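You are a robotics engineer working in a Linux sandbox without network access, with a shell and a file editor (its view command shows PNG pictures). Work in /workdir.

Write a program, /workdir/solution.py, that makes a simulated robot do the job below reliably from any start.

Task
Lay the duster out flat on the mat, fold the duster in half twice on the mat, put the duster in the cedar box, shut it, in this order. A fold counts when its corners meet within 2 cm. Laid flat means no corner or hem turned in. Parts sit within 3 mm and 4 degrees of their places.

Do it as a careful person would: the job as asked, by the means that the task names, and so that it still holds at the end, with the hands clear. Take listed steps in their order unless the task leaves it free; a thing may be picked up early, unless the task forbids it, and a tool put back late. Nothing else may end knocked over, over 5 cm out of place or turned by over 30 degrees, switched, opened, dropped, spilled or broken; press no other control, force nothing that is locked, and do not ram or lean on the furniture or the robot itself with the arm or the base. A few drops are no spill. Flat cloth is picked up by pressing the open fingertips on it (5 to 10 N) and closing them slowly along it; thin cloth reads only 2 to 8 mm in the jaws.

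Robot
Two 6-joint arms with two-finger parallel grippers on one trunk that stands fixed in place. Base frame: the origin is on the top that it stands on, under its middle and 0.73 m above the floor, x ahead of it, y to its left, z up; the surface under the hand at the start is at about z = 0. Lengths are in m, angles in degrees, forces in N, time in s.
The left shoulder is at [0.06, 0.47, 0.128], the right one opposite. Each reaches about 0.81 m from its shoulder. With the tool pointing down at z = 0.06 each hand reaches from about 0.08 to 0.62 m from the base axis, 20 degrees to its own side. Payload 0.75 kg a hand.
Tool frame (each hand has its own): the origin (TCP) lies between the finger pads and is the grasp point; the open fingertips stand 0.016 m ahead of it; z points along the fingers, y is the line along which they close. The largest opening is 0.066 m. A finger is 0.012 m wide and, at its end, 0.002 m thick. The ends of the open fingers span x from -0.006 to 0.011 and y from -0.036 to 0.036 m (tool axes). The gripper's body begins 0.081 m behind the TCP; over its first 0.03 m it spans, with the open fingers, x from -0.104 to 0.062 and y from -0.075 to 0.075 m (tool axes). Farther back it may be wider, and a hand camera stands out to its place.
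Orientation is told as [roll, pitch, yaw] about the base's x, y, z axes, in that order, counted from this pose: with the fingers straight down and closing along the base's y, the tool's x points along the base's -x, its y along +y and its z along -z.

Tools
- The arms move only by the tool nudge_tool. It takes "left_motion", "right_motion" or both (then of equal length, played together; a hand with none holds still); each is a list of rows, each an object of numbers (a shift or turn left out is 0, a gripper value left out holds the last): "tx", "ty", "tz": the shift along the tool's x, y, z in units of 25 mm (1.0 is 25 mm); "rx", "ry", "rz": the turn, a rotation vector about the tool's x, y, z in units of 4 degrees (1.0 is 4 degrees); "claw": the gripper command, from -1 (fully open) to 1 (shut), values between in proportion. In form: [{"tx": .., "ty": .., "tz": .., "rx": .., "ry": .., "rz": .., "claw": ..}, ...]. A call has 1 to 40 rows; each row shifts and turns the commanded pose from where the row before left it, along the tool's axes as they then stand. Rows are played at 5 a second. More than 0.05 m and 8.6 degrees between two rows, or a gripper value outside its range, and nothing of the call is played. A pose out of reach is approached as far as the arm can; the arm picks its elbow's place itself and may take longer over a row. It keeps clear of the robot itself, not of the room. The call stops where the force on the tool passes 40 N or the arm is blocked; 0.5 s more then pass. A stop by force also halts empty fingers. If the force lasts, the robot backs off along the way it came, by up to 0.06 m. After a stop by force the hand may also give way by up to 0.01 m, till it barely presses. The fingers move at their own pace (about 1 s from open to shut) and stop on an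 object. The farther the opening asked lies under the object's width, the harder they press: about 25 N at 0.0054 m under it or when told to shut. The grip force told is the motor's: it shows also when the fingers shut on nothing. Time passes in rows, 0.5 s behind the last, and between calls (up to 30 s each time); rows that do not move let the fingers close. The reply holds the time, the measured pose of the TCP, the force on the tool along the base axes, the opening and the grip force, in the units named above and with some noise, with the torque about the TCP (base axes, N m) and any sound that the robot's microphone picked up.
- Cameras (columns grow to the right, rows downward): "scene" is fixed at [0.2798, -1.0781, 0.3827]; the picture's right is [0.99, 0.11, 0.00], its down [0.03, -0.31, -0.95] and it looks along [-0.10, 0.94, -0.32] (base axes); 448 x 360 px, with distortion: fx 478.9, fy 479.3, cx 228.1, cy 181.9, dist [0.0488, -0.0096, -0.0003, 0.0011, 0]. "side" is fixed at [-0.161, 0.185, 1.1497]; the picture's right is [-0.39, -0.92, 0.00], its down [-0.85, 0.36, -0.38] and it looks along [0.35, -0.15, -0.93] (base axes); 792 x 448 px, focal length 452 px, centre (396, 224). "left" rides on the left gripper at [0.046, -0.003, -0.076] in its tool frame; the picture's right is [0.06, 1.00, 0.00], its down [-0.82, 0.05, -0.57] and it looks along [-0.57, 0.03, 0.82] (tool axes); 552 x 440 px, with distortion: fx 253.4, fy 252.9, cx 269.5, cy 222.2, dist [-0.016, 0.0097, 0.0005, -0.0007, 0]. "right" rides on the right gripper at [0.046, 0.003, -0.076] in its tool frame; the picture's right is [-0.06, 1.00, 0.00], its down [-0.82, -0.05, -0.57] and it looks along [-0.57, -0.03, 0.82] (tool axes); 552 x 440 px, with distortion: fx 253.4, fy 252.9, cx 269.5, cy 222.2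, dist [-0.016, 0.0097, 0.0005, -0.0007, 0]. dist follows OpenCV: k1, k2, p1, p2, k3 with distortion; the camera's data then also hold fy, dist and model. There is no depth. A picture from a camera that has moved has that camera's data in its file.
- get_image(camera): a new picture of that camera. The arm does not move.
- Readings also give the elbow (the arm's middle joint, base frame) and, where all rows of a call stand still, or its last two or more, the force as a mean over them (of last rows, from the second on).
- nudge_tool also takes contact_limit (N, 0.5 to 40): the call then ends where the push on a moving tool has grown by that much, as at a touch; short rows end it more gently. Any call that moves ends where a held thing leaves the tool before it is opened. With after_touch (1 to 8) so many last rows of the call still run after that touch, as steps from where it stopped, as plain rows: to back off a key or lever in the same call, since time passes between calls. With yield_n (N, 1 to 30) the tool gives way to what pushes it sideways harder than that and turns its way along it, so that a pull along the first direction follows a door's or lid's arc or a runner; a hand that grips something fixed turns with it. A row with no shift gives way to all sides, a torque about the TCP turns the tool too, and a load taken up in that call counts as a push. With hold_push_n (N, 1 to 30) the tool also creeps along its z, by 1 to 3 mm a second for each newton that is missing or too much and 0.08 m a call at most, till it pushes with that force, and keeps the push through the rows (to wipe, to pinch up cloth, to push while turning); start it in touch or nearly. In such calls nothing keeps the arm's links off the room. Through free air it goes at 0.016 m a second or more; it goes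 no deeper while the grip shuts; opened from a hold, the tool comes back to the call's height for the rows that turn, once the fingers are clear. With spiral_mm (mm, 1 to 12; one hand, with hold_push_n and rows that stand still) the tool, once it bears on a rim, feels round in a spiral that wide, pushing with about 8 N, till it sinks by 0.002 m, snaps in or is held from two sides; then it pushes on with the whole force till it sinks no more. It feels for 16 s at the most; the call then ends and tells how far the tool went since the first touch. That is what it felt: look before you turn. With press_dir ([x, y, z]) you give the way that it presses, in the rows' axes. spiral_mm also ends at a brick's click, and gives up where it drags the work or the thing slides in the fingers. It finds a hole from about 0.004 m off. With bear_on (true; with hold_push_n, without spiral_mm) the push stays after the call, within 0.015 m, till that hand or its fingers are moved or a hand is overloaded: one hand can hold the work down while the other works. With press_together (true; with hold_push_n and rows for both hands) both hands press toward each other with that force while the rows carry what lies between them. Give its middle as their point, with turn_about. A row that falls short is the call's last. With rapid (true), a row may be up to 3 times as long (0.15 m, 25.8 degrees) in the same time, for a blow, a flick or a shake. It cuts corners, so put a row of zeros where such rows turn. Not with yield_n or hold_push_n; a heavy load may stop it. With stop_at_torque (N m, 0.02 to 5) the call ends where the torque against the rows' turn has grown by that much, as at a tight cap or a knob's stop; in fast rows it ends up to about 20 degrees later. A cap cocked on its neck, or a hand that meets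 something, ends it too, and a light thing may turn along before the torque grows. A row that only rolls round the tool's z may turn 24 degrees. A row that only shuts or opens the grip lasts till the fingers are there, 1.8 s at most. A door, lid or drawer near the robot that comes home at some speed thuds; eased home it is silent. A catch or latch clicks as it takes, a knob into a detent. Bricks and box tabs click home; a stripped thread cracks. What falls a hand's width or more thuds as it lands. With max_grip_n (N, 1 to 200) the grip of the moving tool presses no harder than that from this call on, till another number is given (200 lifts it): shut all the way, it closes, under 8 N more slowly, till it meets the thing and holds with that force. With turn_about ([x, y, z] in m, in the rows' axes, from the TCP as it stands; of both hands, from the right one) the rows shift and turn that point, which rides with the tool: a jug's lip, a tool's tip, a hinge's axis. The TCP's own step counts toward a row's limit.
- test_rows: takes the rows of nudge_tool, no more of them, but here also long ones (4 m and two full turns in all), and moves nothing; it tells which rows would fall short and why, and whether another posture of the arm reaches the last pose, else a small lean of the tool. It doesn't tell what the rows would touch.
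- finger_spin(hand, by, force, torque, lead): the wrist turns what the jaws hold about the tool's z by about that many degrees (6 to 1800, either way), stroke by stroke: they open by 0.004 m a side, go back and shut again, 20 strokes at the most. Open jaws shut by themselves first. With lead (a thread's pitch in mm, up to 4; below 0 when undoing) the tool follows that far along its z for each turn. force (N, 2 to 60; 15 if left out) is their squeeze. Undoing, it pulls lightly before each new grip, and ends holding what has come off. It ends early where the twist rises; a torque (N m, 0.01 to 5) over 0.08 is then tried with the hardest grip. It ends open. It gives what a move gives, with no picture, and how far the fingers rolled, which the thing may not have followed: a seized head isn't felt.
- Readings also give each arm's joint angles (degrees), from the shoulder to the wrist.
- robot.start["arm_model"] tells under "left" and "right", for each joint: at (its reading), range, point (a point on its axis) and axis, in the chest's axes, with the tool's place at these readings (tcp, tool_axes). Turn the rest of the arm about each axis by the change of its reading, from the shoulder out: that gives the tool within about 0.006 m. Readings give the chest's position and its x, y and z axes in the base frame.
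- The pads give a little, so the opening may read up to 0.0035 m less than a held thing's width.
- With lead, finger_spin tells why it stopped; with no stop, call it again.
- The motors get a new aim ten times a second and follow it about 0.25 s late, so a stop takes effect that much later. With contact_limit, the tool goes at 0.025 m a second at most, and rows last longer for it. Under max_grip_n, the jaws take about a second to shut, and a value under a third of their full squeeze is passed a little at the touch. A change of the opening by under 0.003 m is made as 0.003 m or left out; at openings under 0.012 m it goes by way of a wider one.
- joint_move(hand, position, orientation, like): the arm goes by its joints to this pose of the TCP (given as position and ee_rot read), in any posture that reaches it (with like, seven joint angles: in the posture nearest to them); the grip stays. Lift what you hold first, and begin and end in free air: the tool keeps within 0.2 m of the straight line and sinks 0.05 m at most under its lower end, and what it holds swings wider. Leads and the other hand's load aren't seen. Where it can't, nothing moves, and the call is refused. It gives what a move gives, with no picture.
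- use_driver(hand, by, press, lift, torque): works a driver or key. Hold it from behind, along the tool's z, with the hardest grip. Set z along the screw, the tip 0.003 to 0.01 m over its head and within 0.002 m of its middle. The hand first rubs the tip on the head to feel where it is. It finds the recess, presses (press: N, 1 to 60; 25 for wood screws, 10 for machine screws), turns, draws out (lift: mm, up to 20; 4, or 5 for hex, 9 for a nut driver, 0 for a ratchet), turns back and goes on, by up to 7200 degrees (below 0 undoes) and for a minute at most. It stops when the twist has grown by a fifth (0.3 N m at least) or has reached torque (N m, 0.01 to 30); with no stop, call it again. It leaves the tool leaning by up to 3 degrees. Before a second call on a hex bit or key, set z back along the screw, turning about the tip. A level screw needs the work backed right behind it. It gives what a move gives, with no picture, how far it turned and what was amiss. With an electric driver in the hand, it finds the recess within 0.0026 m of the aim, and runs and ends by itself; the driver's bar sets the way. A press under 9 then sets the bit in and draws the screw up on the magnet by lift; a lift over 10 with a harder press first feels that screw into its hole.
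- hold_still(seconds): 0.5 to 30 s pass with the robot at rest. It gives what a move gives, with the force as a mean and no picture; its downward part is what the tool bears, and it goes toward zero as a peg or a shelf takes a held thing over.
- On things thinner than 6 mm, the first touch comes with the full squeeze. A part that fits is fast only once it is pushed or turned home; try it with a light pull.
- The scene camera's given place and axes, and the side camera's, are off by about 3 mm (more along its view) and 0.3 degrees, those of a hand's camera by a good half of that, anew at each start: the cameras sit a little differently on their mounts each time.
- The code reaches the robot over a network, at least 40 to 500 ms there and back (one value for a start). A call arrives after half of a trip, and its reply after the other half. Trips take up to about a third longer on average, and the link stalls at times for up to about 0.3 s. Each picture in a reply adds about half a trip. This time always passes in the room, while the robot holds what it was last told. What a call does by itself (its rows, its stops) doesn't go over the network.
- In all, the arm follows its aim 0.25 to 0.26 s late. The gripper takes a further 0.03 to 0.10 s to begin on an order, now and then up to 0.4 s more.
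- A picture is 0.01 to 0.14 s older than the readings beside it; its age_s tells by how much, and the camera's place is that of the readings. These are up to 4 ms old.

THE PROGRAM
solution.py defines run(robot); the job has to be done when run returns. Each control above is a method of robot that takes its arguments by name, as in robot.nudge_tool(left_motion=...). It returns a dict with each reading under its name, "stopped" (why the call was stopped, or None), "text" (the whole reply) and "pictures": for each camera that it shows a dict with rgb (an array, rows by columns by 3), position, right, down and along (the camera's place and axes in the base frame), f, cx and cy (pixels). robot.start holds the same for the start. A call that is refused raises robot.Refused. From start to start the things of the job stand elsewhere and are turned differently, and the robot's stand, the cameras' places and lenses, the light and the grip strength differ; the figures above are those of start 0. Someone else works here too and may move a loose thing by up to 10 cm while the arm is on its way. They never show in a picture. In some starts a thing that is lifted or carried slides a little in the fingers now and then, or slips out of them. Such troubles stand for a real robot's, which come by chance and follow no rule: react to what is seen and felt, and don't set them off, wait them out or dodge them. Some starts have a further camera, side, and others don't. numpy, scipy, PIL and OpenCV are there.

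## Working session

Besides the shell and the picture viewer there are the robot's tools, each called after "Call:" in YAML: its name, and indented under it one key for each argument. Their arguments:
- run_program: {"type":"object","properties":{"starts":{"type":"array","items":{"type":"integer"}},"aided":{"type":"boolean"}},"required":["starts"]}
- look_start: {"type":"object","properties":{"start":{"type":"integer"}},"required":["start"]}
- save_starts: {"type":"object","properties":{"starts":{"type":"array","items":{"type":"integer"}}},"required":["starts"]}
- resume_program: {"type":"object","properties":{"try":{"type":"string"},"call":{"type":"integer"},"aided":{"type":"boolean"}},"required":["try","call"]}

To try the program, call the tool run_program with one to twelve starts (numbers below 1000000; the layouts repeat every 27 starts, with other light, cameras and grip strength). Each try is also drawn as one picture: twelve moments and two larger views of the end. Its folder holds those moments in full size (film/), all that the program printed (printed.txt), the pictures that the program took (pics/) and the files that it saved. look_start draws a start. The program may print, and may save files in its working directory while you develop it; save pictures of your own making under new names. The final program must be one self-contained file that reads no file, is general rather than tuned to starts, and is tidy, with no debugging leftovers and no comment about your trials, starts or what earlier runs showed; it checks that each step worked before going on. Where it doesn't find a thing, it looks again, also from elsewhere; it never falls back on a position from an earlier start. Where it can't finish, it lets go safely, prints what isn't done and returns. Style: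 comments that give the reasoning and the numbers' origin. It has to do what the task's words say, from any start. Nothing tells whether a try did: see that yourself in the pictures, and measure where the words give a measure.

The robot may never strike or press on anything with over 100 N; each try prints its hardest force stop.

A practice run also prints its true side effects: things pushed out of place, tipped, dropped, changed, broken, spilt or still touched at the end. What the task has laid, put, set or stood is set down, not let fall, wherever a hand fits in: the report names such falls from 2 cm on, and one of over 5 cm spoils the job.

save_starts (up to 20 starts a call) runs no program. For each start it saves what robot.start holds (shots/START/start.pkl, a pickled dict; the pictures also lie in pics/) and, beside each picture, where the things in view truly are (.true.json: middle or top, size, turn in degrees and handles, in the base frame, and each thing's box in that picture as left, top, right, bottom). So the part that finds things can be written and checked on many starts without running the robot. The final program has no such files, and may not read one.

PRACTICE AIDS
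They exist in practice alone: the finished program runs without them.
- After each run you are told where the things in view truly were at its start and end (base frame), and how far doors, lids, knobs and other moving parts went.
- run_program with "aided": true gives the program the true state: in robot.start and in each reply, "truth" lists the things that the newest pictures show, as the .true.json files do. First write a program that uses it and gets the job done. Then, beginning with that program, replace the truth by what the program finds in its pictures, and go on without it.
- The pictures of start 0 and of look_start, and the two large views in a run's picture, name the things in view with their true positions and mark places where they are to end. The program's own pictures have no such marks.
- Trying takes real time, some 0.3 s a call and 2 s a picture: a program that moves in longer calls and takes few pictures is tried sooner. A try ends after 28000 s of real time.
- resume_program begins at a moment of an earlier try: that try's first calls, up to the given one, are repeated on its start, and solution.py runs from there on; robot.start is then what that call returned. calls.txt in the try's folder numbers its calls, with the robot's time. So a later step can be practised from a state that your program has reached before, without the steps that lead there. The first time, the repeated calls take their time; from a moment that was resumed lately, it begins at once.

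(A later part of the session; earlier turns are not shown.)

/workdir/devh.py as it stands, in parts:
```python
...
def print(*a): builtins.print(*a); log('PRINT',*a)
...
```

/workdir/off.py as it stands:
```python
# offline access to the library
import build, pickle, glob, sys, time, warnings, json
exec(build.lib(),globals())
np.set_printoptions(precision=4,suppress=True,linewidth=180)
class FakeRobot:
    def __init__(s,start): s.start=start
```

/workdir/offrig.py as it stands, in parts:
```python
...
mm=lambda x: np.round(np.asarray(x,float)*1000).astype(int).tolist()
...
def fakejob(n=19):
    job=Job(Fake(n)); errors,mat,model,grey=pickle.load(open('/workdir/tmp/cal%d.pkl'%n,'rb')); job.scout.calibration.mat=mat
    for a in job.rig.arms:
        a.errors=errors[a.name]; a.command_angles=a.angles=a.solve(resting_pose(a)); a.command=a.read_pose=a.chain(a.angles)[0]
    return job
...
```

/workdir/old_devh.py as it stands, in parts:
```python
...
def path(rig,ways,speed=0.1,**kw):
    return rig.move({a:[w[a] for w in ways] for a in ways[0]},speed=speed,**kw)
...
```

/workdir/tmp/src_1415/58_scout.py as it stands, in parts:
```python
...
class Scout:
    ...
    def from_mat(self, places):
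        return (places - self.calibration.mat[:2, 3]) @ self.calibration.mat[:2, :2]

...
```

View /workdir/tmp/a.png

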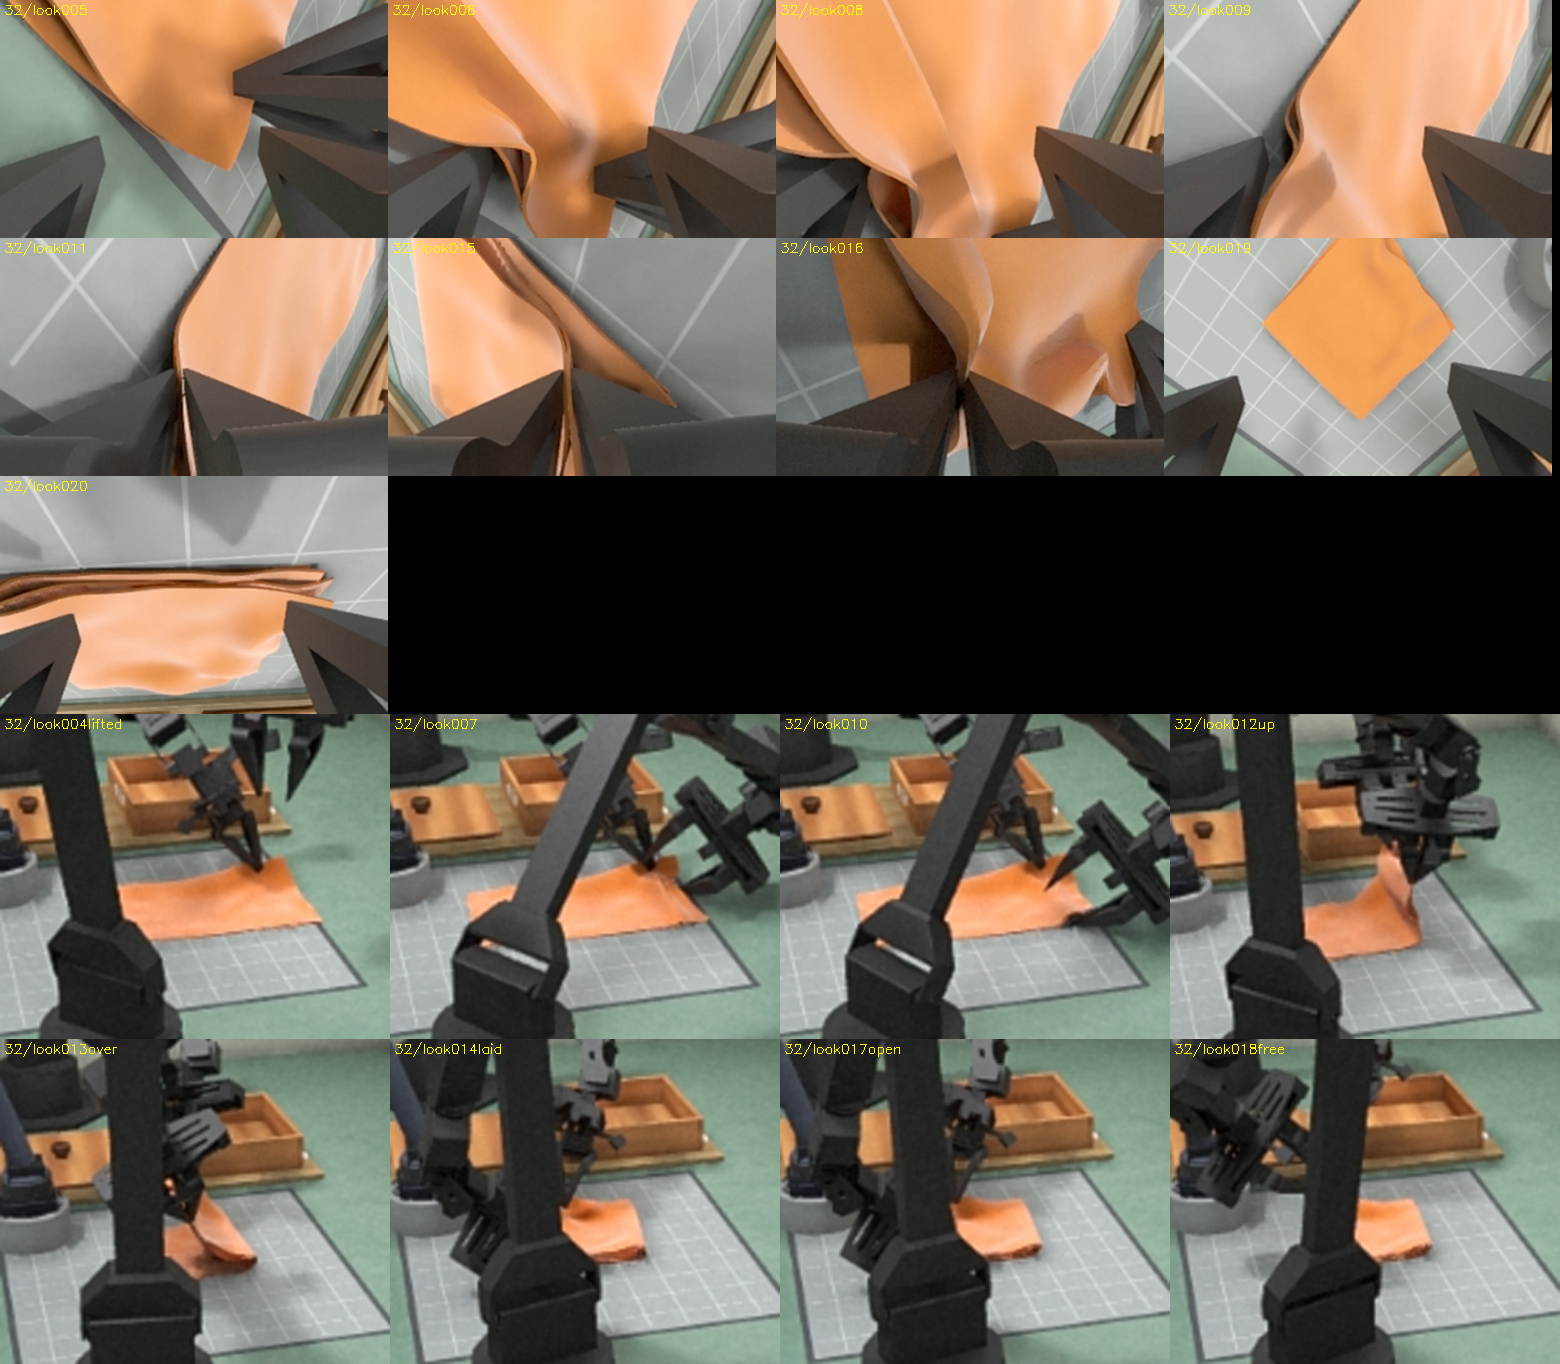

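```bash
cd /workdir; grep -E "QUAD" runs/070_start32/log.txt | cut -c1-260; sed -n 8,60p runs/070_start32/log.txt | grep -E " [lr] [0-9]" | cut -c1-200; python3 - <<'E'
import pickle,cv2,numpy as np
ims=[cv2.imdecode(pickle.load(open('/workdir/runs/070_start32/look%03d.pkl'%n,'rb'))['pic']['rgb'],1)[...,::-1] for n in (5,6,8,9,16,19)]
cv2.imwrite('/workdir/tmp/a.png',np.vstack([np.hstack([cv2.resize(i,(532,424)) for i in ims[k:k+3]]) for k in (0,3)]))
E
```

```text
QUAD 1 x t341 #48 open 0.26 mid [176, -100] sides [140, 139, 133, 136] diag [199, 188] blunt [7, 3, 3, 3] tip [131, 111, 105, 108] stray 4 true sides [5, 15, 4, 9] diag [13, 13] open 0.26 top 0.021 z[3, 1, 1, 12]
 #6 t274.7 l 2 [0.3119, -0.0524, 0.0427] [-1.2, -30.4, -0.2] F [-5.7, 15.6, 0.5] w 0.03 0.1   
 #7 t276.7 l 6 [0.3132, -0.0544, 0.0347] [-1.6, -30.6, 0.1] F [0.09, -1.42, 4.02] w 0.03 0.1   
 #8 t278.5 l 5 [0.314, -0.0554, 0.0225] [-1.8, -30.8, 0.3] F [-0.22, -1.41, 5.19] w 0.03 0.2   
 #9 t280.4 l 5 [0.3143, -0.0557, 0.0223] [-1.9, -30.9, 0.3] F [-2.28, 6.07, 6.69] w 0.03 0.0   
 #10 t282.1 l 5 [0.3144, -0.0562, 0.0222] [-2.0, -31.0, 0.4] F [-2.0, 4.71, 7.84] w 0.03 0.1   
 #11 t284.0 l 5 [0.3148, -0.057, 0.022] [-2.2, -31.1, 0.5] F [-0.66, -1.02, 8.25] w 0.0297 0.0   
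 #12 t286.6 l 8 [0.3181, -0.0693, 0.0222] [-2.1, -31.3, 0.7] F [-2.37, 9.87, 7.59] w 0.0018 32.9   
 #13 t288.8 l 7 [0.3125, -0.0567, 0.0359] [-28.6, -26.3, 12.8] F [4.5, -15.3, -3.5] w 0.0018 32.2   
 #15 t292.1 r 10 [0.3776, -0.0754, 0.0559] [52.1, -5.1, 59.4] F [1.4, 0.3, 4.9] w 0.0498 0.1   
 #16 t293.3 r 2 [0.3752, -0.0815, 0.0452] [52.5, -4.5, 59.0] F [5.8, 5.0, 1.6] w 0.0498 0.0   
 #18 t295.6 r 5 [0.371, -0.0845, 0.0374] [52.3, -4.4, 58.6] F [15.53, 9.72, -2.97] w 0.0498 0.0   
 #19 t297.4 r 5 [0.3695, -0.0852, 0.0373] [51.9, -4.7, 58.2] F [15.69, 8.1, -1.93] w 0.0498 0.0   
 #20 t300.0 r 9 [0.337, -0.086, 0.0373] [52.4, -4.5, 57.4] F [14.4, 5.3, -1.9] w 0.0498 0.1   
 #23 t303.2 r 7 [0.3208, -0.1185, 0.0371] [53.0, -4.7, 58.9] F [11.5, 8.9, -4.4] w 0.0495 0.0   
 #25 t305.9 r 7 [0.3192, -0.1602, 0.0367] [52.8, -4.8, 58.8] F [10.3, 8.3, -4.2] w 0.0495 0.1   
 #26 t307.1 r 2 [0.3234, -0.1684, 0.0368] [51.9, -4.3, 58.6] F [10.0, 6.0, -5.8] w 0.0498 0.0   
 #29 t310.6 r 9 [0.3362, -0.1766, 0.0317] [52.3, -5.0, 58.4] F [-9.71, -3.91, 2.39] w 0.0024 33.2   
 #31 t314.9 l 14 [0.265, -0.049, 0.1014] [-5.4, -40.2, -78.5] F [2.7, -7.9, -6.7] w 0.0021 33.6   
 #31 t314.9 r 14 [0.2625, -0.1657, 0.1083] [6.5, -28.6, 85.6] F [8.5, 7.9, -1.4] w 0.0024 32.8   
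 #33 t318.0 l 9 [0.1851, -0.0465, 0.0894] [25.7, -35.8, -147.1] F [2.4, -5.0, 1.5] w 0.0021 33.2   
 #33 t318.0 r 9 [0.1634, -0.1637, 0.0868] [-25.1, -16.5, 107.7] F [1.6, 0.8, 3.5] w 0.0024 33.5   
 #35 t321.0 l 8 [0.1577, -0.0442, 0.0363] [36.0, -16.8, 167.9] F [-4.9, 9.9, 1.9] w 0.0021 33.2   
 #35 t321.0 r 8 [0.1294, -0.164, 0.0266] [-44.6, 2.3, 117.7] F [0.1, 0.8, 4.9] w 0.0024 33.3   
 #39 t325.3 l 4 [0.1577, -0.0446, 0.0363] [36.0, -16.8, 167.8] F [-1.22, 1.83, -0.54] w 0.0201 0.0   
 #39 t325.3 r 4 [0.1292, -0.1646, 0.0261] [-44.6, 2.8, 118.0] F [0.56, 0.68, 2.54] w 0.0204 0.0   
 #41 t327.8 l 6 [0.1738, -0.0209, 0.0676] [35.7, -17.2, 167.1] F [5.3, -11.1, -5.5] w 0.0201 0.1   
```

View /workdir/tmp/a.png

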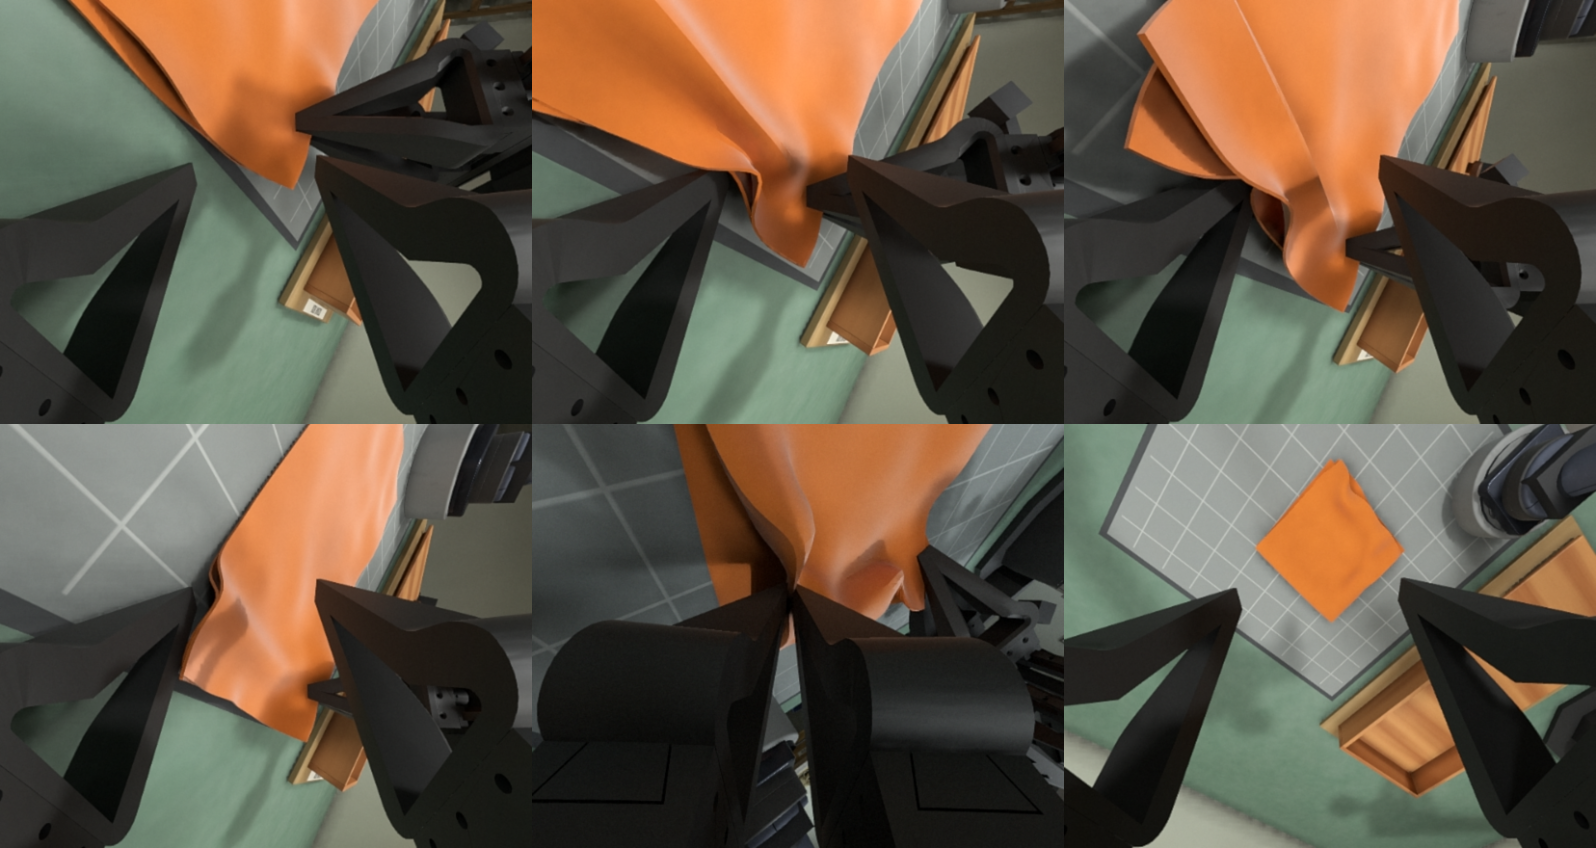

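```bash
cd /workdir; for s in 24 25 26 27 28 32; do echo == $s; grep -E "CAL|STEP|QUAD.* F1|PINCHED|PRINT" runs/060_start$s/log.txt | cut -c1-330; done; python3 - <<'E'
import sys; sys.path.insert(0,'/workdir')
from offrig import *
import glob
for s in (24,25,26,27,28,32):
    for f in sorted(glob.glob('/workdir/runs/060_start%d/out*.pkl'%s)):
        o=pickle.load(open(f,'rb'))
        if o['tag']=='F1':
            job=fakejob(s); c=o['truth']; c=c[np.lexsort((c[:,2].round(3),c[:,0]>c[:,0].mean()))]
            print(s,f[-10:],o['call'],'onmat',mm(job.scout.from_mat(o['quad'])),'true',mm(c))
E
```

```text
== 24
CAL [5, 5] [159, -132] 0.1 [array([168.0645, 178.9491, 185.3292], dtype=float32), array([167.194 , 162.1746, 161.7039], dtype=float32)] t42 #32
STEP F1 t190 #119
PINCHED [([-2, -24, 20], -0.1), ([-13, 21, 44], -0.3)] [(0.0027, 9.4), (0.0027, 11.6)] spots [[207, -29], [207, -257]] corners [[72, -281], [68, -6], [342, -281], [342, -13]] moved [[18, -1], [21, 2], [-18, -2], [-17, 3]]
QUAD 6 F1 t242 #140 open 0.52 mid [217, -109] sides [277, 138, 271, 137] diag [306, 306] blunt [5, 6, 3, 3] tip [117, 118, 105, 105] stray 4 true sides [6, 270, 7, 273] diag [276, 267] open 0.52 top 0.011 z[3, 5, 1, 1]
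STEP F2 t242 #140
PINCHED [([6, -59, 54], -0.0), ([24, 42, 92], 0.0)] [(0.0032, 32.6), (0.0048, 5.5)] spots [[216, -60], [211, -163]] corners [[74, -172], [80, -170], [347, -185], [350, -179]] moved [[23, 8], [19, 8], [-39, -6], [-20, -4]]
STEP stow t289 #165
STEP shut t320 #181
PRINT Done: the duster is folded twice and lies in the shut box.
== 25
CAL [5, 5] [153, -134] -0.3 [array([178.6494, 177.3784, 167.6959], dtype=float32), array([170.3531, 166.1371, 154.3985], dtype=float32)] t43 #32
STEP F1 t445 #240
PINCHED [([10, -35, 40], 0.2), ([13, 19, 25], -0.5)] [(0.0025, 31.6), (0.0025, 31.1)] spots [[209, -28], [200, -255]] corners [[61, -268], [74, 0], [333, -280], [338, -7]] moved [[24, -4], [21, -1], [-17, 0], [-15, 2]]
QUAD 11 F1 t489 #261 open 0.52 mid [211, -114] sides [273, 135, 274, 136] diag [307, 304] blunt [6, 6, 4, 4] tip [132, 117, 117, 117] stray 5 true sides [6, 264, 4, 270] diag [269, 264] open 0.51 top 0.014 z[11, 2, 2, 5]
PRINT Starting over: the fold's corners do not meet.
QUAD 12 F1 t491 #264 open 0.53 mid [212, -114] sides [276, 137, 276, 137] diag [309, 307] blunt [6, 7, 4, 4] tip [134, 120, 117, 117] stray 5 true sides [6, 264, 4, 270] diag [269, 264] open 0.51 top 0.014 z[11, 2, 2, 5]
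PRINT Gave up: the duster will not lie flat.  Not done: lay the duster out flat; fold it once; fold it again; put it in the box; shut the box.
== 26
CAL [5, 5] [155, -133] -0.2 [array([172.4147, 172.5617, 164.243 ], dtype=float32), array([168.4401, 162.7996, 151.772 ], dtype=float32)] t40 #32
STEP F1 t176 #109
PINCHED [([11, -33, 47], 0.1), ([10, 22, 24], -0.0)] [(0.0023, 29.3), (0.0027, 9.8)] spots [[210, -36], [204, -265]] corners [[65, -279], [72, -5], [338, -293], [348, -21]] moved [[23, -3], [20, -1], [-17, -3], [-18, 1]]
QUAD 6 F1 t222 #129 open 0.53 mid [211, -118] sides [276, 136, 275, 137] diag [309, 306] blunt [3, 4, 1, 2] tip [105, 127, 105, 114] stray 3 true sides [6, 273, 8, 273] diag [278, 269] open 0.51 top 0.014 z[3, 6, 1, 1]
PRINT Starting over: the fold's corners do not meet.
QUAD 7 F1 t224 #132 open 0.53 mid [212, -118] sides [278, 137, 276, 138] diag [310, 308] blunt [3, 4, 1, 2] tip [105, 127, 115, 105] stray 3 true sides [6, 273, 8, 273] diag [278, 269] open 0.51 top 0.014 z[3, 6, 1, 1]
PRINT Gave up: the duster will not lie flat.  Not done: lay the duster out flat; fold it once; fold it again; put it in the box; shut the box.
== 27
CAL [5, 5] [155, -130] 0.2 [array([162.8607, 157.428 , 142.9657], dtype=float32), array([143.8784, 141.3697, 128.9789], dtype=float32)] t42 #32
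STEP F1 t276 #164
PINCHED [([-25, -33, 50], -0.1), ([13, 45, 37], -0.1)] [(0.0025, 22.1), (0.0025, 20.6)] spots [[201, -27], [205, -253]] corners [[69, -270], [65, 2], [341, -276], [338, -9]] moved [[20, -3], [16, 0], [-19, -4], [-19, 4]]
QUAD 8 F1 t319 #189 open 0.52 mid [216, -108] sides [275, 135, 274, 134] diag [306, 306] blunt [2, 8, 2, 2] tip [93, 134, 103, 114] stray 7 true sides [7, 271, 13, 267] diag [278, 260] open 0.52 top 0.018 z[2, 1, 1, 1]
PRINT Starting over: the fold's corners do not meet.
QUAD 9 F1 t325 #195 open 0.53 mid [216, -106] sides [277, 143, 274, 131] diag [312, 303] blunt [4, 8, 2, 1] tip [107, 131, 107, 105] stray 5 true sides [7, 271, 13, 267] diag [278, 260] open 0.52 top 0.018 z[2, 1, 1, 1]
PRINT Gave up: the duster will not lie flat.  Not done: lay the duster out flat; fold it once; fold it again; put it in the box; shut the box.
== 28
CAL [5, 5] [159, -130] 0.2 [array([164.0504, 175.3843, 177.2857], dtype=float32), array([171.0685, 171.5565, 169.0492], dtype=float32)] t40 #32
STEP F1 t263 #159
PINCHED [([8, -13, 38], 0.1), ([17, 35, 32], -0.4)] [(0.0024, 33.3), (0.0024, 33.2)] spots [[208, -30], [202, -256]] corners [[70, -269], [72, 3], [336, -288], [342, -21]] moved [[19, -1], [18, 1], [-16, -1], [-20, 4]]
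QUAD 8 F1 t310 #179 open 0.53 mid [215, -112] sides [282, 136, 271, 138] diag [308, 309] blunt [4, 9, 1, 4] tip [117, 135, 103, 129] stray 6 true sides [14, 270, 17, 270] diag [285, 256] open 0.51 top 0.017 z[1, 1, 1, 1]
STEP F2 t310 #179
PINCHED [([5, -58, 69], 0.6), ([14, 35, 90], 0.1)] [(0.0035, 33.0), (0.0032, 33.5)] spots [[215, -64], [207, -166]] corners [[67, -166], [81, -168], [337, -189], [352, -182]] moved [[42, -14], [15, 10], [-28, 3], [-23, -1]]
STEP stow t359 #203
PRINT Starting over: the duster came unfolded in the box.
PRINT Gave up: the duster will not lie flat.  Not done: lay the duster out flat; fold it once; fold it again; put it in the box; shut the box.
== 32
CAL [5, 5] [157, -132] -0.4 [array([135.194 , 144.5361, 143.4539], dtype=float32), array([158.5224, 163.1577, 157.7256], dtype=float32)] t48 #32
STEP F1 t215 #121
PINCHED [([3, -19, 31], 0.0), ([13, 24, 27], -0.3)] [(0.0024, 33.3), (0.003, 5.8)] spots [[210, -35], [208, -262]] corners [[67, -275], [73, -5], [343, -291], [348, -20]] moved [[21, -2], [20, 3], [-19, -3], [-18, 2]]
QUAD 6 F1 t266 #145 open 0.53 mid [215, -113] sides [276, 140, 271, 136] diag [308, 305] blunt [4, 4, 5, 2] tip [118, 115, 115, 115] stray 3 true sides [6, 270, 8, 268] diag [276, 263] open 0.52 top 0.013 z[3, 1, 1, 1]
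STEP F2 t266 #145
PINCHED [([-2, -53, 57], 0.1), ([23, 40, 83], 0.0)] [(0.0063, 20.7), (0.0039, 11.5)] spots [[215, -64], [209, -168]] corners [[74, -173], [80, -171], [341, -190], [349, -188]] moved [[22, 6], [21, 5], [-40, -5], [-21, -2]]
STEP stow t316 #170
PRINT Starting over: the duster came unfolded in the box.
PRINT Gave up: the duster will not lie flat.  Not done: lay the duster out flat; fold it once; fold it again; put it in the box; shut the box.
24 out006.pkl 140 onmat [[-84, -38], [192, -53], [196, 85], [-75, 99]] true [[80, -170, 1], [74, -172, 3], [350, -179, 1], [347, -185, 5]]
25 out011.pkl 261 onmat [[-84, -40], [189, -55], [199, 79], [-75, 96]] true [[69, -168, 5], [74, -172, 11], [338, -188, 2], [337, -192, 5]]
25 out012.pkl 264 onmat [[-84, -40], [191, -56], [201, 80], [-75, 96]] true [[69, -168, 5], [74, -172, 11], [338, -188, 2], [337, -192, 5]]
26 out006.pkl 129 onmat [[-86, -46], [189, -60], [198, 75], [-76, 91]] true [[73, -175, 1], [68, -178, 3], [346, -187, 1], [341, -193, 6]]
26 out007.pkl 132 onmat [[-86, -46], [191, -61], [199, 76], [-76, 92]] true [[73, -175, 1], [68, -178, 3], [346, -187, 1], [341, -193, 6]]
27 out008.pkl 189 onmat [[-75, -49], [201, -42], [196, 93], [-77, 85]] true [[87, -177, 1], [80, -179, 2], [358, -164, 1], [347, -170, 12]]
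27 out009.pkl 195 onmat [[-76, -48], [200, -42], [197, 101], [-76, 83]] true [[87, -177, 1], [80, -179, 2], [358, -164, 1], [347, -170, 12]]
28 out008.pkl 179 onmat [[-91, -38], [190, -63], [196, 73], [-74, 98]] true [[67, -166, 1], [81, -168, 1], [352, -182, 1], [337, -189, 15]]
32 out006.pkl 145 onmat [[-84, -42], [192, -57], [198, 83], [-74, 93]] true [[80, -171, 1], [74, -173, 3], [349, -188, 1], [341, -190, 3]]
```

```bash
cd /workdir; for s in 24 25 26 27 28 29 30 31 32 33 34 35; do echo == $s; grep -E "QUAD" runs/060_start$s/log.txt | awk '{ if ($7>0.93) print }' | sed -E 's/QUAD ([0-9]+) ([a-z0-9A-Z-]+) .*open ([0-9.]+) mid.*diag (\[[0-9, ]+\]) blunt.*true/\1 \2 \3 \4/' | cut -c1-140; done
```

```text
== 24
4 hem 1.03 [380, 389] sides [274, 268, 270, 275] diag [388, 380] open 1.0 top 0.007 z[2, 5, 1, 1]
5 hem 1.03 [378, 391] sides [274, 268, 270, 275] diag [388, 380] open 1.0 top 0.007 z[2, 5, 1, 1]
== 25
9 hem 1.02 [387, 382] sides [264, 268, 273, 273] diag [381, 381] open 0.99 top 0.011 z[3, 1, 1, 11]
10 hem 1.02 [385, 382] sides [264, 268, 273, 273] diag [381, 381] open 0.99 top 0.011 z[3, 1, 1, 11]
== 26
4 hem 1.03 [381, 390] sides [276, 272, 273, 274] diag [392, 383] open 1.0 top 0.006 z[4, 5, 1, 1]
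5 hem 1.04 [381, 392] sides [276, 272, 273, 274] diag [392, 383] open 1.0 top 0.006 z[4, 5, 1, 1]
== 27
6 hem 1.01 [377, 385] sides [273, 267, 272, 272] diag [392, 374] open 0.98 top 0.01 z[10, 2, 2, 1]
7 hem 1.01 [377, 386] sides [273, 267, 272, 272] diag [392, 374] open 0.98 top 0.01 z[10, 2, 2, 1]
13 hem 0.97 [392, 364] sides [232, 217, 271, 272] diag [390, 300] open 0.94 top 0.022 z[1, 5, 7, 13]
== 28
6 hem 1.02 [377, 388] sides [271, 267, 267, 272] diag [393, 368] open 0.98 top 0.012 z[12, 11, 9, 1]
7 hem 1.02 [376, 389] sides [271, 267, 267, 272] diag [393, 368] open 0.98 top 0.012 z[12, 11, 9, 1]
== 29
== 30
7 hem 0.95 [367, 387] sides [267, 217, 256, 269] diag [378, 333] open 0.93 top 0.02 z[1, 6, 5, 1]
8 hem 0.98 [387, 365] sides [274, 272, 238, 256] diag [378, 356] open 0.95 top 0.017 z[1, 7, 1, 1]
9 hem 0.99 [382, 377] sides [270, 265, 247, 244] diag [380, 344] open 0.98 top 0.014 z[1, 6, 1, 1]
10 hem 0.96 [379, 373] sides [224, 268, 240, 245] diag [349, 341] open 0.94 top 0.018 z[1, 1, 1, 1]
== 31
9 hem 1.04 [382, 391] sides [272, 267, 261, 263] diag [379, 373] open 0.99 top 0.026 z[4, 26, 1, 8]
10 hem 1.03 [383, 390] sides [272, 267, 261, 263] diag [379, 373] open 0.99 top 0.026 z[4, 26, 1, 8]
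11 hem 1.03 [380, 387] sides [266, 272, 266, 263] diag [387, 367] open 0.99 top 0.023 z[7, 4, 23, 1]
12 hem 1.02 [379, 389] sides [266, 272, 266, 263] diag [387, 367] open 0.99 top 0.023 z[7, 4, 23, 1]
== 32
4 hem 1.02 [378, 390] sides [275, 271, 276, 270] diag [393, 379] open 0.99 top 0.006 z[2, 3, 4, 4]
5 hem 1.03 [378, 390] sides [275, 271, 276, 270] diag [393, 379] open 0.99 top 0.006 z[2, 3, 4, 4]
14 hem 0.98 [385, 376] sides [268, 265, 258, 207] diag [379, 322] open 0.94 top 0.019 z[6, 15, 9, 2]
15 hem 1.03 [386, 382] sides [270, 272, 271, 266] diag [383, 381] open 0.99 top 0.01 z[6, 9, 3, 1]
== 33
5 hem 0.94 [371, 372] sides [267, 270, 249, 216] diag [362, 344] open 0.95 top 0.017 z[1, 2, 4, 1]
9 hem 0.99 [384, 380] sides [267, 254, 265, 272] diag [386, 362] open 0.98 top 0.012 z[1, 1, 1, 1]
== 34
5 hem 1.00 [372, 391] sides [273, 271, 241, 237] diag [393, 325] open 0.97 top 0.011 z[1, 8, 1, 1]
6 hem-m 0.99 [370, 391] sides [262, 272, 244, 241] diag [392, 323] open 0.96 top 0.014 z[1, 7, 2, 1]
7 hem 1.02 [382, 390] sides [273, 276, 244, 243] diag [392, 337] open 0.99 top 0.008 z[1, 4, 3, 1]
8 hem 1.03 [388, 384] sides [272, 275, 243, 246] diag [392, 337] open 0.99 top 0.007 z[1, 1, 5, 2]
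9 hem 1.02 [383, 389] sides [273, 273, 242, 244] diag [391, 335] open 0.99 top 0.007 z[2, 1, 1, 6]
10 hem 1.03 [385, 389] sides [277, 270, 252, 244] diag [390, 345] open 0.99 top 0.014 z[2, 1, 1, 6]
== 35
```

```bash
cd /workdir; for s in 24 25 26 27 28 32; do echo == $s; awk '/STEP F1/{f=1} /STEP F2|PRINT/{f=0} f' runs/060_start$s/log.txt | grep -E "HELD|PINCHED|PLAN" | cut -c1-250; done; awk '/STEP F1/{f=1} /STEP F2|PRINT/{f=0} f' runs/060_start28/log.txt | cut -c1-160 | tail -32
```

```text
== 24
PLAN Lay tried 2 tests 1 cpu 1.2 [219, -52]
PINCHED [([-2, -24, 20], -0.1), ([-13, 21, 44], -0.3)] [(0.0027, 9.4), (0.0027, 11.6)] spots [[207, -29], [207, -257]] corners [[72, -281], [68, -6], [342, -281], [342, -13]] moved [[18, -1], [21, 2], [-18, -2], [-17, 3]]
HELD [[104, -226, 145], [330, -237, 147]] [0.0027, 0.0026] [[78, -236, 29], [89, -217, 21], [354, -230, 26], [350, -237, 23]]
HELD [[103, -48, 4], [329, -60, 4]] [0.0026, 0.0026] [[74, -167, 3], [79, -166, 1], [350, -175, 1], [348, -181, 5]]
== 25
PLAN Lay tried 2 tests 1 cpu 1.3 [213, -54]
PINCHED [([10, -35, 40], 0.2), ([13, 19, 25], -0.5)] [(0.0025, 31.6), (0.0025, 31.1)] spots [[209, -28], [200, -255]] corners [[61, -268], [74, 0], [333, -280], [338, -7]] moved [[24, -4], [21, -1], [-17, 0], [-15, 2]]
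HELD [[100, -229, 144], [324, -238, 147]] [0.0025, 0.0025] [[76, -224, 25], [79, -246, 33], [345, -236, 27], [345, -227, 29]]
HELD [[100, -49, 4], [323, -63, 4]] [0.0022, 0.0022] [[68, -164, 5], [73, -165, 13], [341, -183, 5], [342, -179, 1]]
== 26
PLAN Lay tried 1 tests 1 cpu 0.8 [214, -53]
PINCHED [([11, -33, 47], 0.1), ([10, 22, 24], -0.0)] [(0.0023, 29.3), (0.0027, 9.8)] spots [[210, -36], [204, -265]] corners [[65, -279], [72, -5], [338, -293], [348, -21]] moved [[23, -3], [20, -1], [-17, -3], [-18, 1]]
HELD [[98, -226, 143], [327, -238, 148]] [0.0023, 0.0027] [[74, -242, 25], [90, -246, 20], [355, -230, 28], [345, -249, 27]]
HELD [[99, -51, 6], [327, -63, 4]] [0.0023, 0.0027] [[67, -170, 3], [72, -166, 1], [347, -179, 1], [342, -185, 7]]
== 27
PLAN Lay tried 2 tests 1 cpu 0.5 [215, -50]
PINCHED [([-25, -33, 50], -0.1), ([13, 45, 37], -0.1)] [(0.0025, 22.1), (0.0025, 20.6)] spots [[201, -27], [205, -253]] corners [[69, -270], [65, 2], [341, -276], [338, -9]] moved [[20, -3], [16, 0], [-19, -4], [-19, 4]]
HELD [[103, -227, 154], [327, -231, 154]] [0.0025, 0.0025] [[73, -259, 39], [87, -242, 31], [355, -221, 31], [345, -242, 33]]
HELD [[102, -49, 5], [327, -53, 12]] [0.0025, 0.0025] [[74, -170, 2], [81, -169, 1], [358, -164, 1], [347, -170, 12]]
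== 28
PLAN Lay tried 2 tests 1 cpu 1.0 [219, -50]
PINCHED [([8, -13, 38], 0.1), ([17, 35, 32], -0.4)] [(0.0024, 33.3), (0.0024, 33.2)] spots [[208, -30], [202, -256]] corners [[70, -269], [72, 3], [336, -288], [342, -21]] moved [[19, -1], [18, 1], [-16, -1], [-20, 4]]
HELD [[106, -223, 141], [331, -235, 149]] [0.0024, 0.0024] [[81, -230, 27], [97, -206, 23], [358, -213, 32], [344, -260, 33]]
HELD [[106, -43, 5], [329, -61, 5]] [0.0021, 0.0024] [[67, -160, 3], [80, -160, 1], [354, -174, 1], [341, -179, 15]]
== 32
PLAN Lay tried 2 tests 1 cpu 1.5 [217, -52]
PINCHED [([3, -19, 31], 0.0), ([13, 24, 27], -0.3)] [(0.0024, 33.3), (0.003, 5.8)] spots [[210, -35], [208, -262]] corners [[67, -275], [73, -5], [343, -291], [348, -20]] moved [[21, -2], [20, 3], [-19, -3], [-18, 2]]
HELD [[103, -226, 143], [329, -240, 147]] [0.0024, 0.0027] [[76, -243, 30], [87, -234, 19], [357, -227, 26], [344, -242, 24]]
HELD [[104, -46, 4], [330, -65, 3]] [0.0021, 0.0027] [[70, -162, 4], [77, -162, 1], [350, -184, 1], [341, -186, 4]]
 #162 t270.2 r 10 [0.2019, -0.2661, 0.0455] [0.3, -11.5, 90.0] F [0.8, 1.7, 5.3] w 0.0437 0.1   
 #163 t271.2 l 2 [0.2061, -0.0238, 0.0422] [0.7, -12.5, -96.0] F [-3.9, 10.9, 0.2] w 0.0437 0.0   
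 #163 t271.2 r 2 [0.2017, -0.2648, 0.0441] [0.3, -12.0, 89.3] F [4.3, 3.6, 2.9] w 0.0437 0.1   
 #164 t273.1 l 6 [0.2071, -0.0266, 0.0355] [1.0, -13.0, -95.9] F [0.36, -1.49, 4.3] w 0.0437 0.1   
 #164 t273.1 r 6 [0.2014, -0.2645, 0.0307] [0.1, -12.3, 89.4] F [1.01, 0.62, 5.52] w 0.0437 0.0   
 #165 t274.7 l 5 [0.2075, -0.0265, 0.0198] [1.2, -13.2, -95.7] F [0.95, -2.71, 6.85] w 0.0437 0.1   
 #165 t274.7 r 5 [0.2022, -0.2624, 0.0192] [0.0, -12.4, 89.3] F [1.09, -0.25, 8.61] w 0.0437 0.1   
 #166 t276.1 l 4 [0.2075, -0.0265, 0.0198] [1.2, -13.3, -95.7] F [-0.86, 3.96, 8.92] w 0.0437 0.0   
 #166 t276.1 r 4 [0.2023, -0.2617, 0.019] [0.0, -12.6, 89.2] F [-1.87, -5.23, 16.98] w 0.0437 0.5   
 #167 t286.6 l 11 [0.2073, -0.0279, 0.0197] [1.1, -13.6, -95.6] F [-0.3, 1.04, 7.64] w 0.0024 33.3   
 #167 t286.6 r 11 [0.2026, -0.2591, 0.0191] [-0.1, -13.2, 89.2] F [-0.96, -1.31, 12.16] w 0.0024 33.2   
 #168 look 29 right pinched
PINCHED [([8, -13, 38], 0.1), ([17, 35, 32], -0.4)] [(0.0024, 33.3), (0.0024, 33.2)] spots [[208, -30], [202, -256]] corners [[70, -269], [72, 3], [336, -288], 
 #169 t291.9 l 22 [0.0995, -0.2142, 0.1535] [-36.9, -15.6, 4.3] F [1.3, 25.4, -3.7] w 0.0024 33.2   
 #169 t291.9 r 22 [0.3338, -0.2372, 0.1663] [1.8, -14.1, 179.8] F [-8.6, -7.1, -3.6] w 0.0024 32.8   
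 #170 look 30 scene held
HELD [[106, -223, 141], [331, -235, 149]] [0.0024, 0.0024] [[81, -230, 27], [97, -206, 23], [358, -213, 32], [344, -260, 33]]
 #171 t293.3 l 3 [0.0995, -0.215, 0.1541] [-37.0, -15.6, 4.3] F [1.24, 24.64, -4.37] w 0.0024 33.4   
 #171 t293.3 r 3 [0.334, -0.2371, 0.1664] [1.7, -14.1, 179.9] F [-6.93, -5.16, -2.77] w 0.0024 33.1   
 #172 t296.4 l 12 [0.1005, -0.0439, 0.0204] [2.4, -13.1, -5.4] F [0.2, -16.7, 3.6] w 0.0021 33.8   
 #172 t296.4 r 12 [0.3324, -0.0632, 0.0218] [2.2, -13.5, -179.5] F [-9.3, -11.8, 3.0] w 0.0024 32.7   
 #173 look 31 scene held
HELD [[106, -43, 5], [329, -61, 5]] [0.0021, 0.0024] [[67, -160, 3], [80, -160, 1], [354, -174, 1], [341, -179, 15]]
ACT F1 True [21, 24] t296 #173
 #174 t299.3 l 4 [0.1011, -0.0431, 0.0206] [2.5, -13.3, -5.4] F [-0.17, -13.77, 3.99] w 0.0301 0.0   
 #174 t299.3 r 4 [0.3325, -0.0631, 0.0218] [2.2, -13.5, -179.5] F [4.14, 5.12, 0.57] w 0.0304 0.0   
 #175 t300.9 l 5 [0.1009, -0.042, 0.1019] [4.2, -13.1, -5.6] F [-0.4, -1.3, -5.8] w 0.0301 0.0   
 #175 t300.9 r 5 [0.3347, -0.0598, 0.1018] [3.4, -14.6, -179.8] F [0.9, 0.3, -5.8] w 0.0304 0.0   
 #176 t304.0 l 10 [0.2711, 0.2666, 0.215] [0.6, 1.0, -54.8] F [8.3, -7.6, 3.7] w 0.0661 0.1   
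 #178 t310.0 r 26 [0.1086, -0.1132, 0.3034] [-2.8, 27.8, -0.1] F [3.7, 10.6, 2.8] w 0.0661 0.0   
 #179 look 32 right 
QUAD 8 F1 t310 #179 open 0.53 mid [215, -112] sides [282, 136, 271, 138] diag [308, 309] blunt [4, 9, 1, 4] tip [117, 135, 103, 129] stray 6 true sides [14, 270
```

```bash
cd /workdir; cp -r src tmp/src_1600; cat src/30_view.py; cat src/80_lid.py | head -40; sed -n 1,20p src/55_box.py
```

```text
# ---------------------------------------------------------------- pictures

def sample(image, pixels):
    """The image's values at an array of (column, row) places; NaN outside of it."""
    flat = pixels.reshape(-1, 2).astype(np.float32)
    count = len(flat)
    flat = np.vstack([flat, np.zeros((-count % 1000, 2), np.float32)]).reshape(-1, 1000, 2)
    values = cv2.remap(image, flat, None, cv2.INTER_LINEAR, borderValue=(np.nan,) * 3)
    return values.reshape(-1, *image.shape[2:])[:count].reshape(pixels.shape[:-1] + image.shape[2:])


def disc(radius):
    return cv2.getStructuringElement(cv2.MORPH_ELLIPSE, (2 * radius + 1,) * 2)


def grow(mask, radius):
    return cv2.dilate(mask.astype(np.uint8), disc(radius)) > 0


def shrink(mask, radius):
    return ~grow(~mask, radius)


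def blur(image, sigma):
    return cv2.GaussianBlur(image.astype(np.float32), (0, 0), sigma)


class View:
    """A picture with its camera's true pose."""

    def __init__(self, picture, arm=None):
        self.rgb = blur(picture["rgb"], 0.7)
        self.focal = vec(picture["f"], picture.get("fy", picture["f"]))
        self.middle = vec(picture["cx"], picture["cy"])
        self.distortion = vec(picture.get("dist", np.zeros(5)))
        left, _, right = np.linalg.svd(np.array([picture[k] for k in ("right", "down", "along")]).T)
        self.told = self.pose = pose_of(picture["position"], left @ right)
        self.arm = arm
        if arm is not None:
            self.angles, self.tool = arm.angles, arm.pose
            self.pose = arm.camera_pose(self.angles, self.told)

    def project(self, points, pose=None):
        pose = self.pose if pose is None else pose
        q = (points - pose[:3, 3]) @ pose[:3, :3]
        x, y = (q[..., i] / np.maximum(q[..., 2], 1e-3) for i in (0, 1))
        r2 = np.minimum(x * x + y * y, 3.0)     # the lens model holds within the picture only
        k1, k2, p1, p2, k3 = self.distortion
        k = 1 + r2 * (k1 + r2 * (k2 + r2 * k3))
        bent = np.stack([x * k + 2 * p1 * x * y + p2 * (r2 + 2 * x * x),
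                         y * k + 2 * p2 * x * y + p1 * (r2 + 2 * y * y)], -1)
        pixels = np.clip(bent * self.focal + self.middle, -1e4, 1e4)
        return np.where(q[..., 2:] > 1e-3, pixels, -1e4)

    def rays(self, pixels):
        """Directions in the camera's own axes."""
        K = np.array([[self.focal[0], 0, self.middle[0]], [0, self.focal[1], self.middle[1]], [0, 0, 1]])
        flat = cv2.undistortPoints(np.asarray(pixels, float).reshape(-1, 1, 2), K, self.distortion)
        return np.c_[flat.reshape(-1, 2), np.ones(len(flat))]

    def on_level(self, pixels, height=0.0):
        return hit_level(self.pose, self.rays(pixels), height)


def hit_level(pose, rays, height=0.0):
    """Where a camera's rays meet the level at this height."""
    rays = rays @ pose[:3, :3].T
    return pose[:3, 3] + rays * ((height - pose[2, 3]) / np.minimum(rays[:, 2:], -1e-3))


class Chart:
    """A square map of the bench seen from above: rows run along x and columns along y."""

    def __init__(self, middle, size, cell):
        self.cell = cell
        self.origin = np.asarray(middle[:2], float) - size / 2
        steps = np.arange(round(size / cell) + 1) * cell
        self.places = self.origin + np.stack(np.meshgrid(steps, steps, indexing="ij"), -1)

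    def draw(self, view, image, height=0.0, pose=None):
        points = np.dstack([self.places, np.full(self.places.shape[:2], height)])
        return sample(image.astype(np.float32), view.project(points, pose))

    def at(self, layer, places):
        return sample(layer.astype(np.float32), ((places - self.origin) / self.cell)[..., ::-1])
# ---------------------------------------------------------------- the lid

class Shut:
    """A plan: the left hand takes the lid by its knob and sets it into the box's mouth."""

    def __init__(self, arm, lid, height, box, hand_yaw):
        self.arm = arm
        self.lid = pose_of(vec(lid[0], height), spin("z", lid[1]))
        self.seat = pose_of(vec(box[0], LID_ON_BOX), spin("z", lid[1] + wrap(box[1] - lid[1], 90)))
        self.grasp = tip_pose(vec(lid[0], height + 0.003), attitude(hand_yaw))

    def way(self, held):
        """The hand's poses for a lid that lies at 'held' in its axes; the lid's plug clears the rim."""
        return [pose_of(vec(lid[:2, 3], height), lid[:3, :3]) @ inverse(held)
                for lid, height in ((self.lid, 0.1), (self.seat, 0.1), (self.seat, LID_ON_BOX))]

    def before(self):
        return {self.arm: shifted(self.grasp, 0.035 * UP)}

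    def stages(self, rig):
        return approach(rig, self.before()) + [{self.arm: pose}
                                               for pose in [self.grasp] + self.way(inverse(self.grasp) @ self.lid)]

    def holds_knob(self):
        return abs(self.arm.width - KNOB_WIDTH) < 0.004

    def take(self, rig):
        """Where the lid then lies in the hand's axes; None if the knob was not there."""
        arm = self.arm
        come_to(rig, self.before(), 0.05)
        # The hand's camera sees the knob to the last, in case the lid has been moved meanwhile.
        knob = knob_in(rig.look(arm), self.lid[:2, 3], self.lid[2, 3])
        if knob is None or norm(knob - self.lid[:2, 3]) > 0.004:
            return None
        rig.sink_toward(arm, self.grasp, (0.015, 0.005, 0.0))
        rig.jaws([arm], 0.0, rows=6)
        if not self.holds_knob():
            return None
        held = inverse(arm.pose) @ self.lid
        held[1, 3] = 0.0                    # the jaws centre the knob between them
# ---------------------------------------------------------------- seeing the box and its lid

# Measured on the parts.  Heights count from the bench; box and lid stand on a board 11 mm thick.
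BOX_OUTER, BOX_INNER = 0.194, 0.180
BOX_FLOOR, BOX_RIM = 0.017, 0.059
LID_ON_BOARD, LID_ON_BOX = 0.022, 0.064     # the height of the lid's upper face
KNOB_HEIGHT, KNOB_WIDTH = 0.018, 0.0255


def log_colours(view, darkest=0.3):
    """Log of red, green and blue; NaN where the black fingers are in the way."""
    brightest = view.rgb.max(2)
    black = grow(shrink(brightest < darkest * np.percentile(brightest, 80), 4), 7)
    return np.where(black[..., None], np.nan, np.log(view.rgb + 6)).astype(np.float32)


def colours_at(view, colours, places, height):
    return sample(colours, view.project(np.dstack([places, np.full(places.shape[:2], height)])))
```

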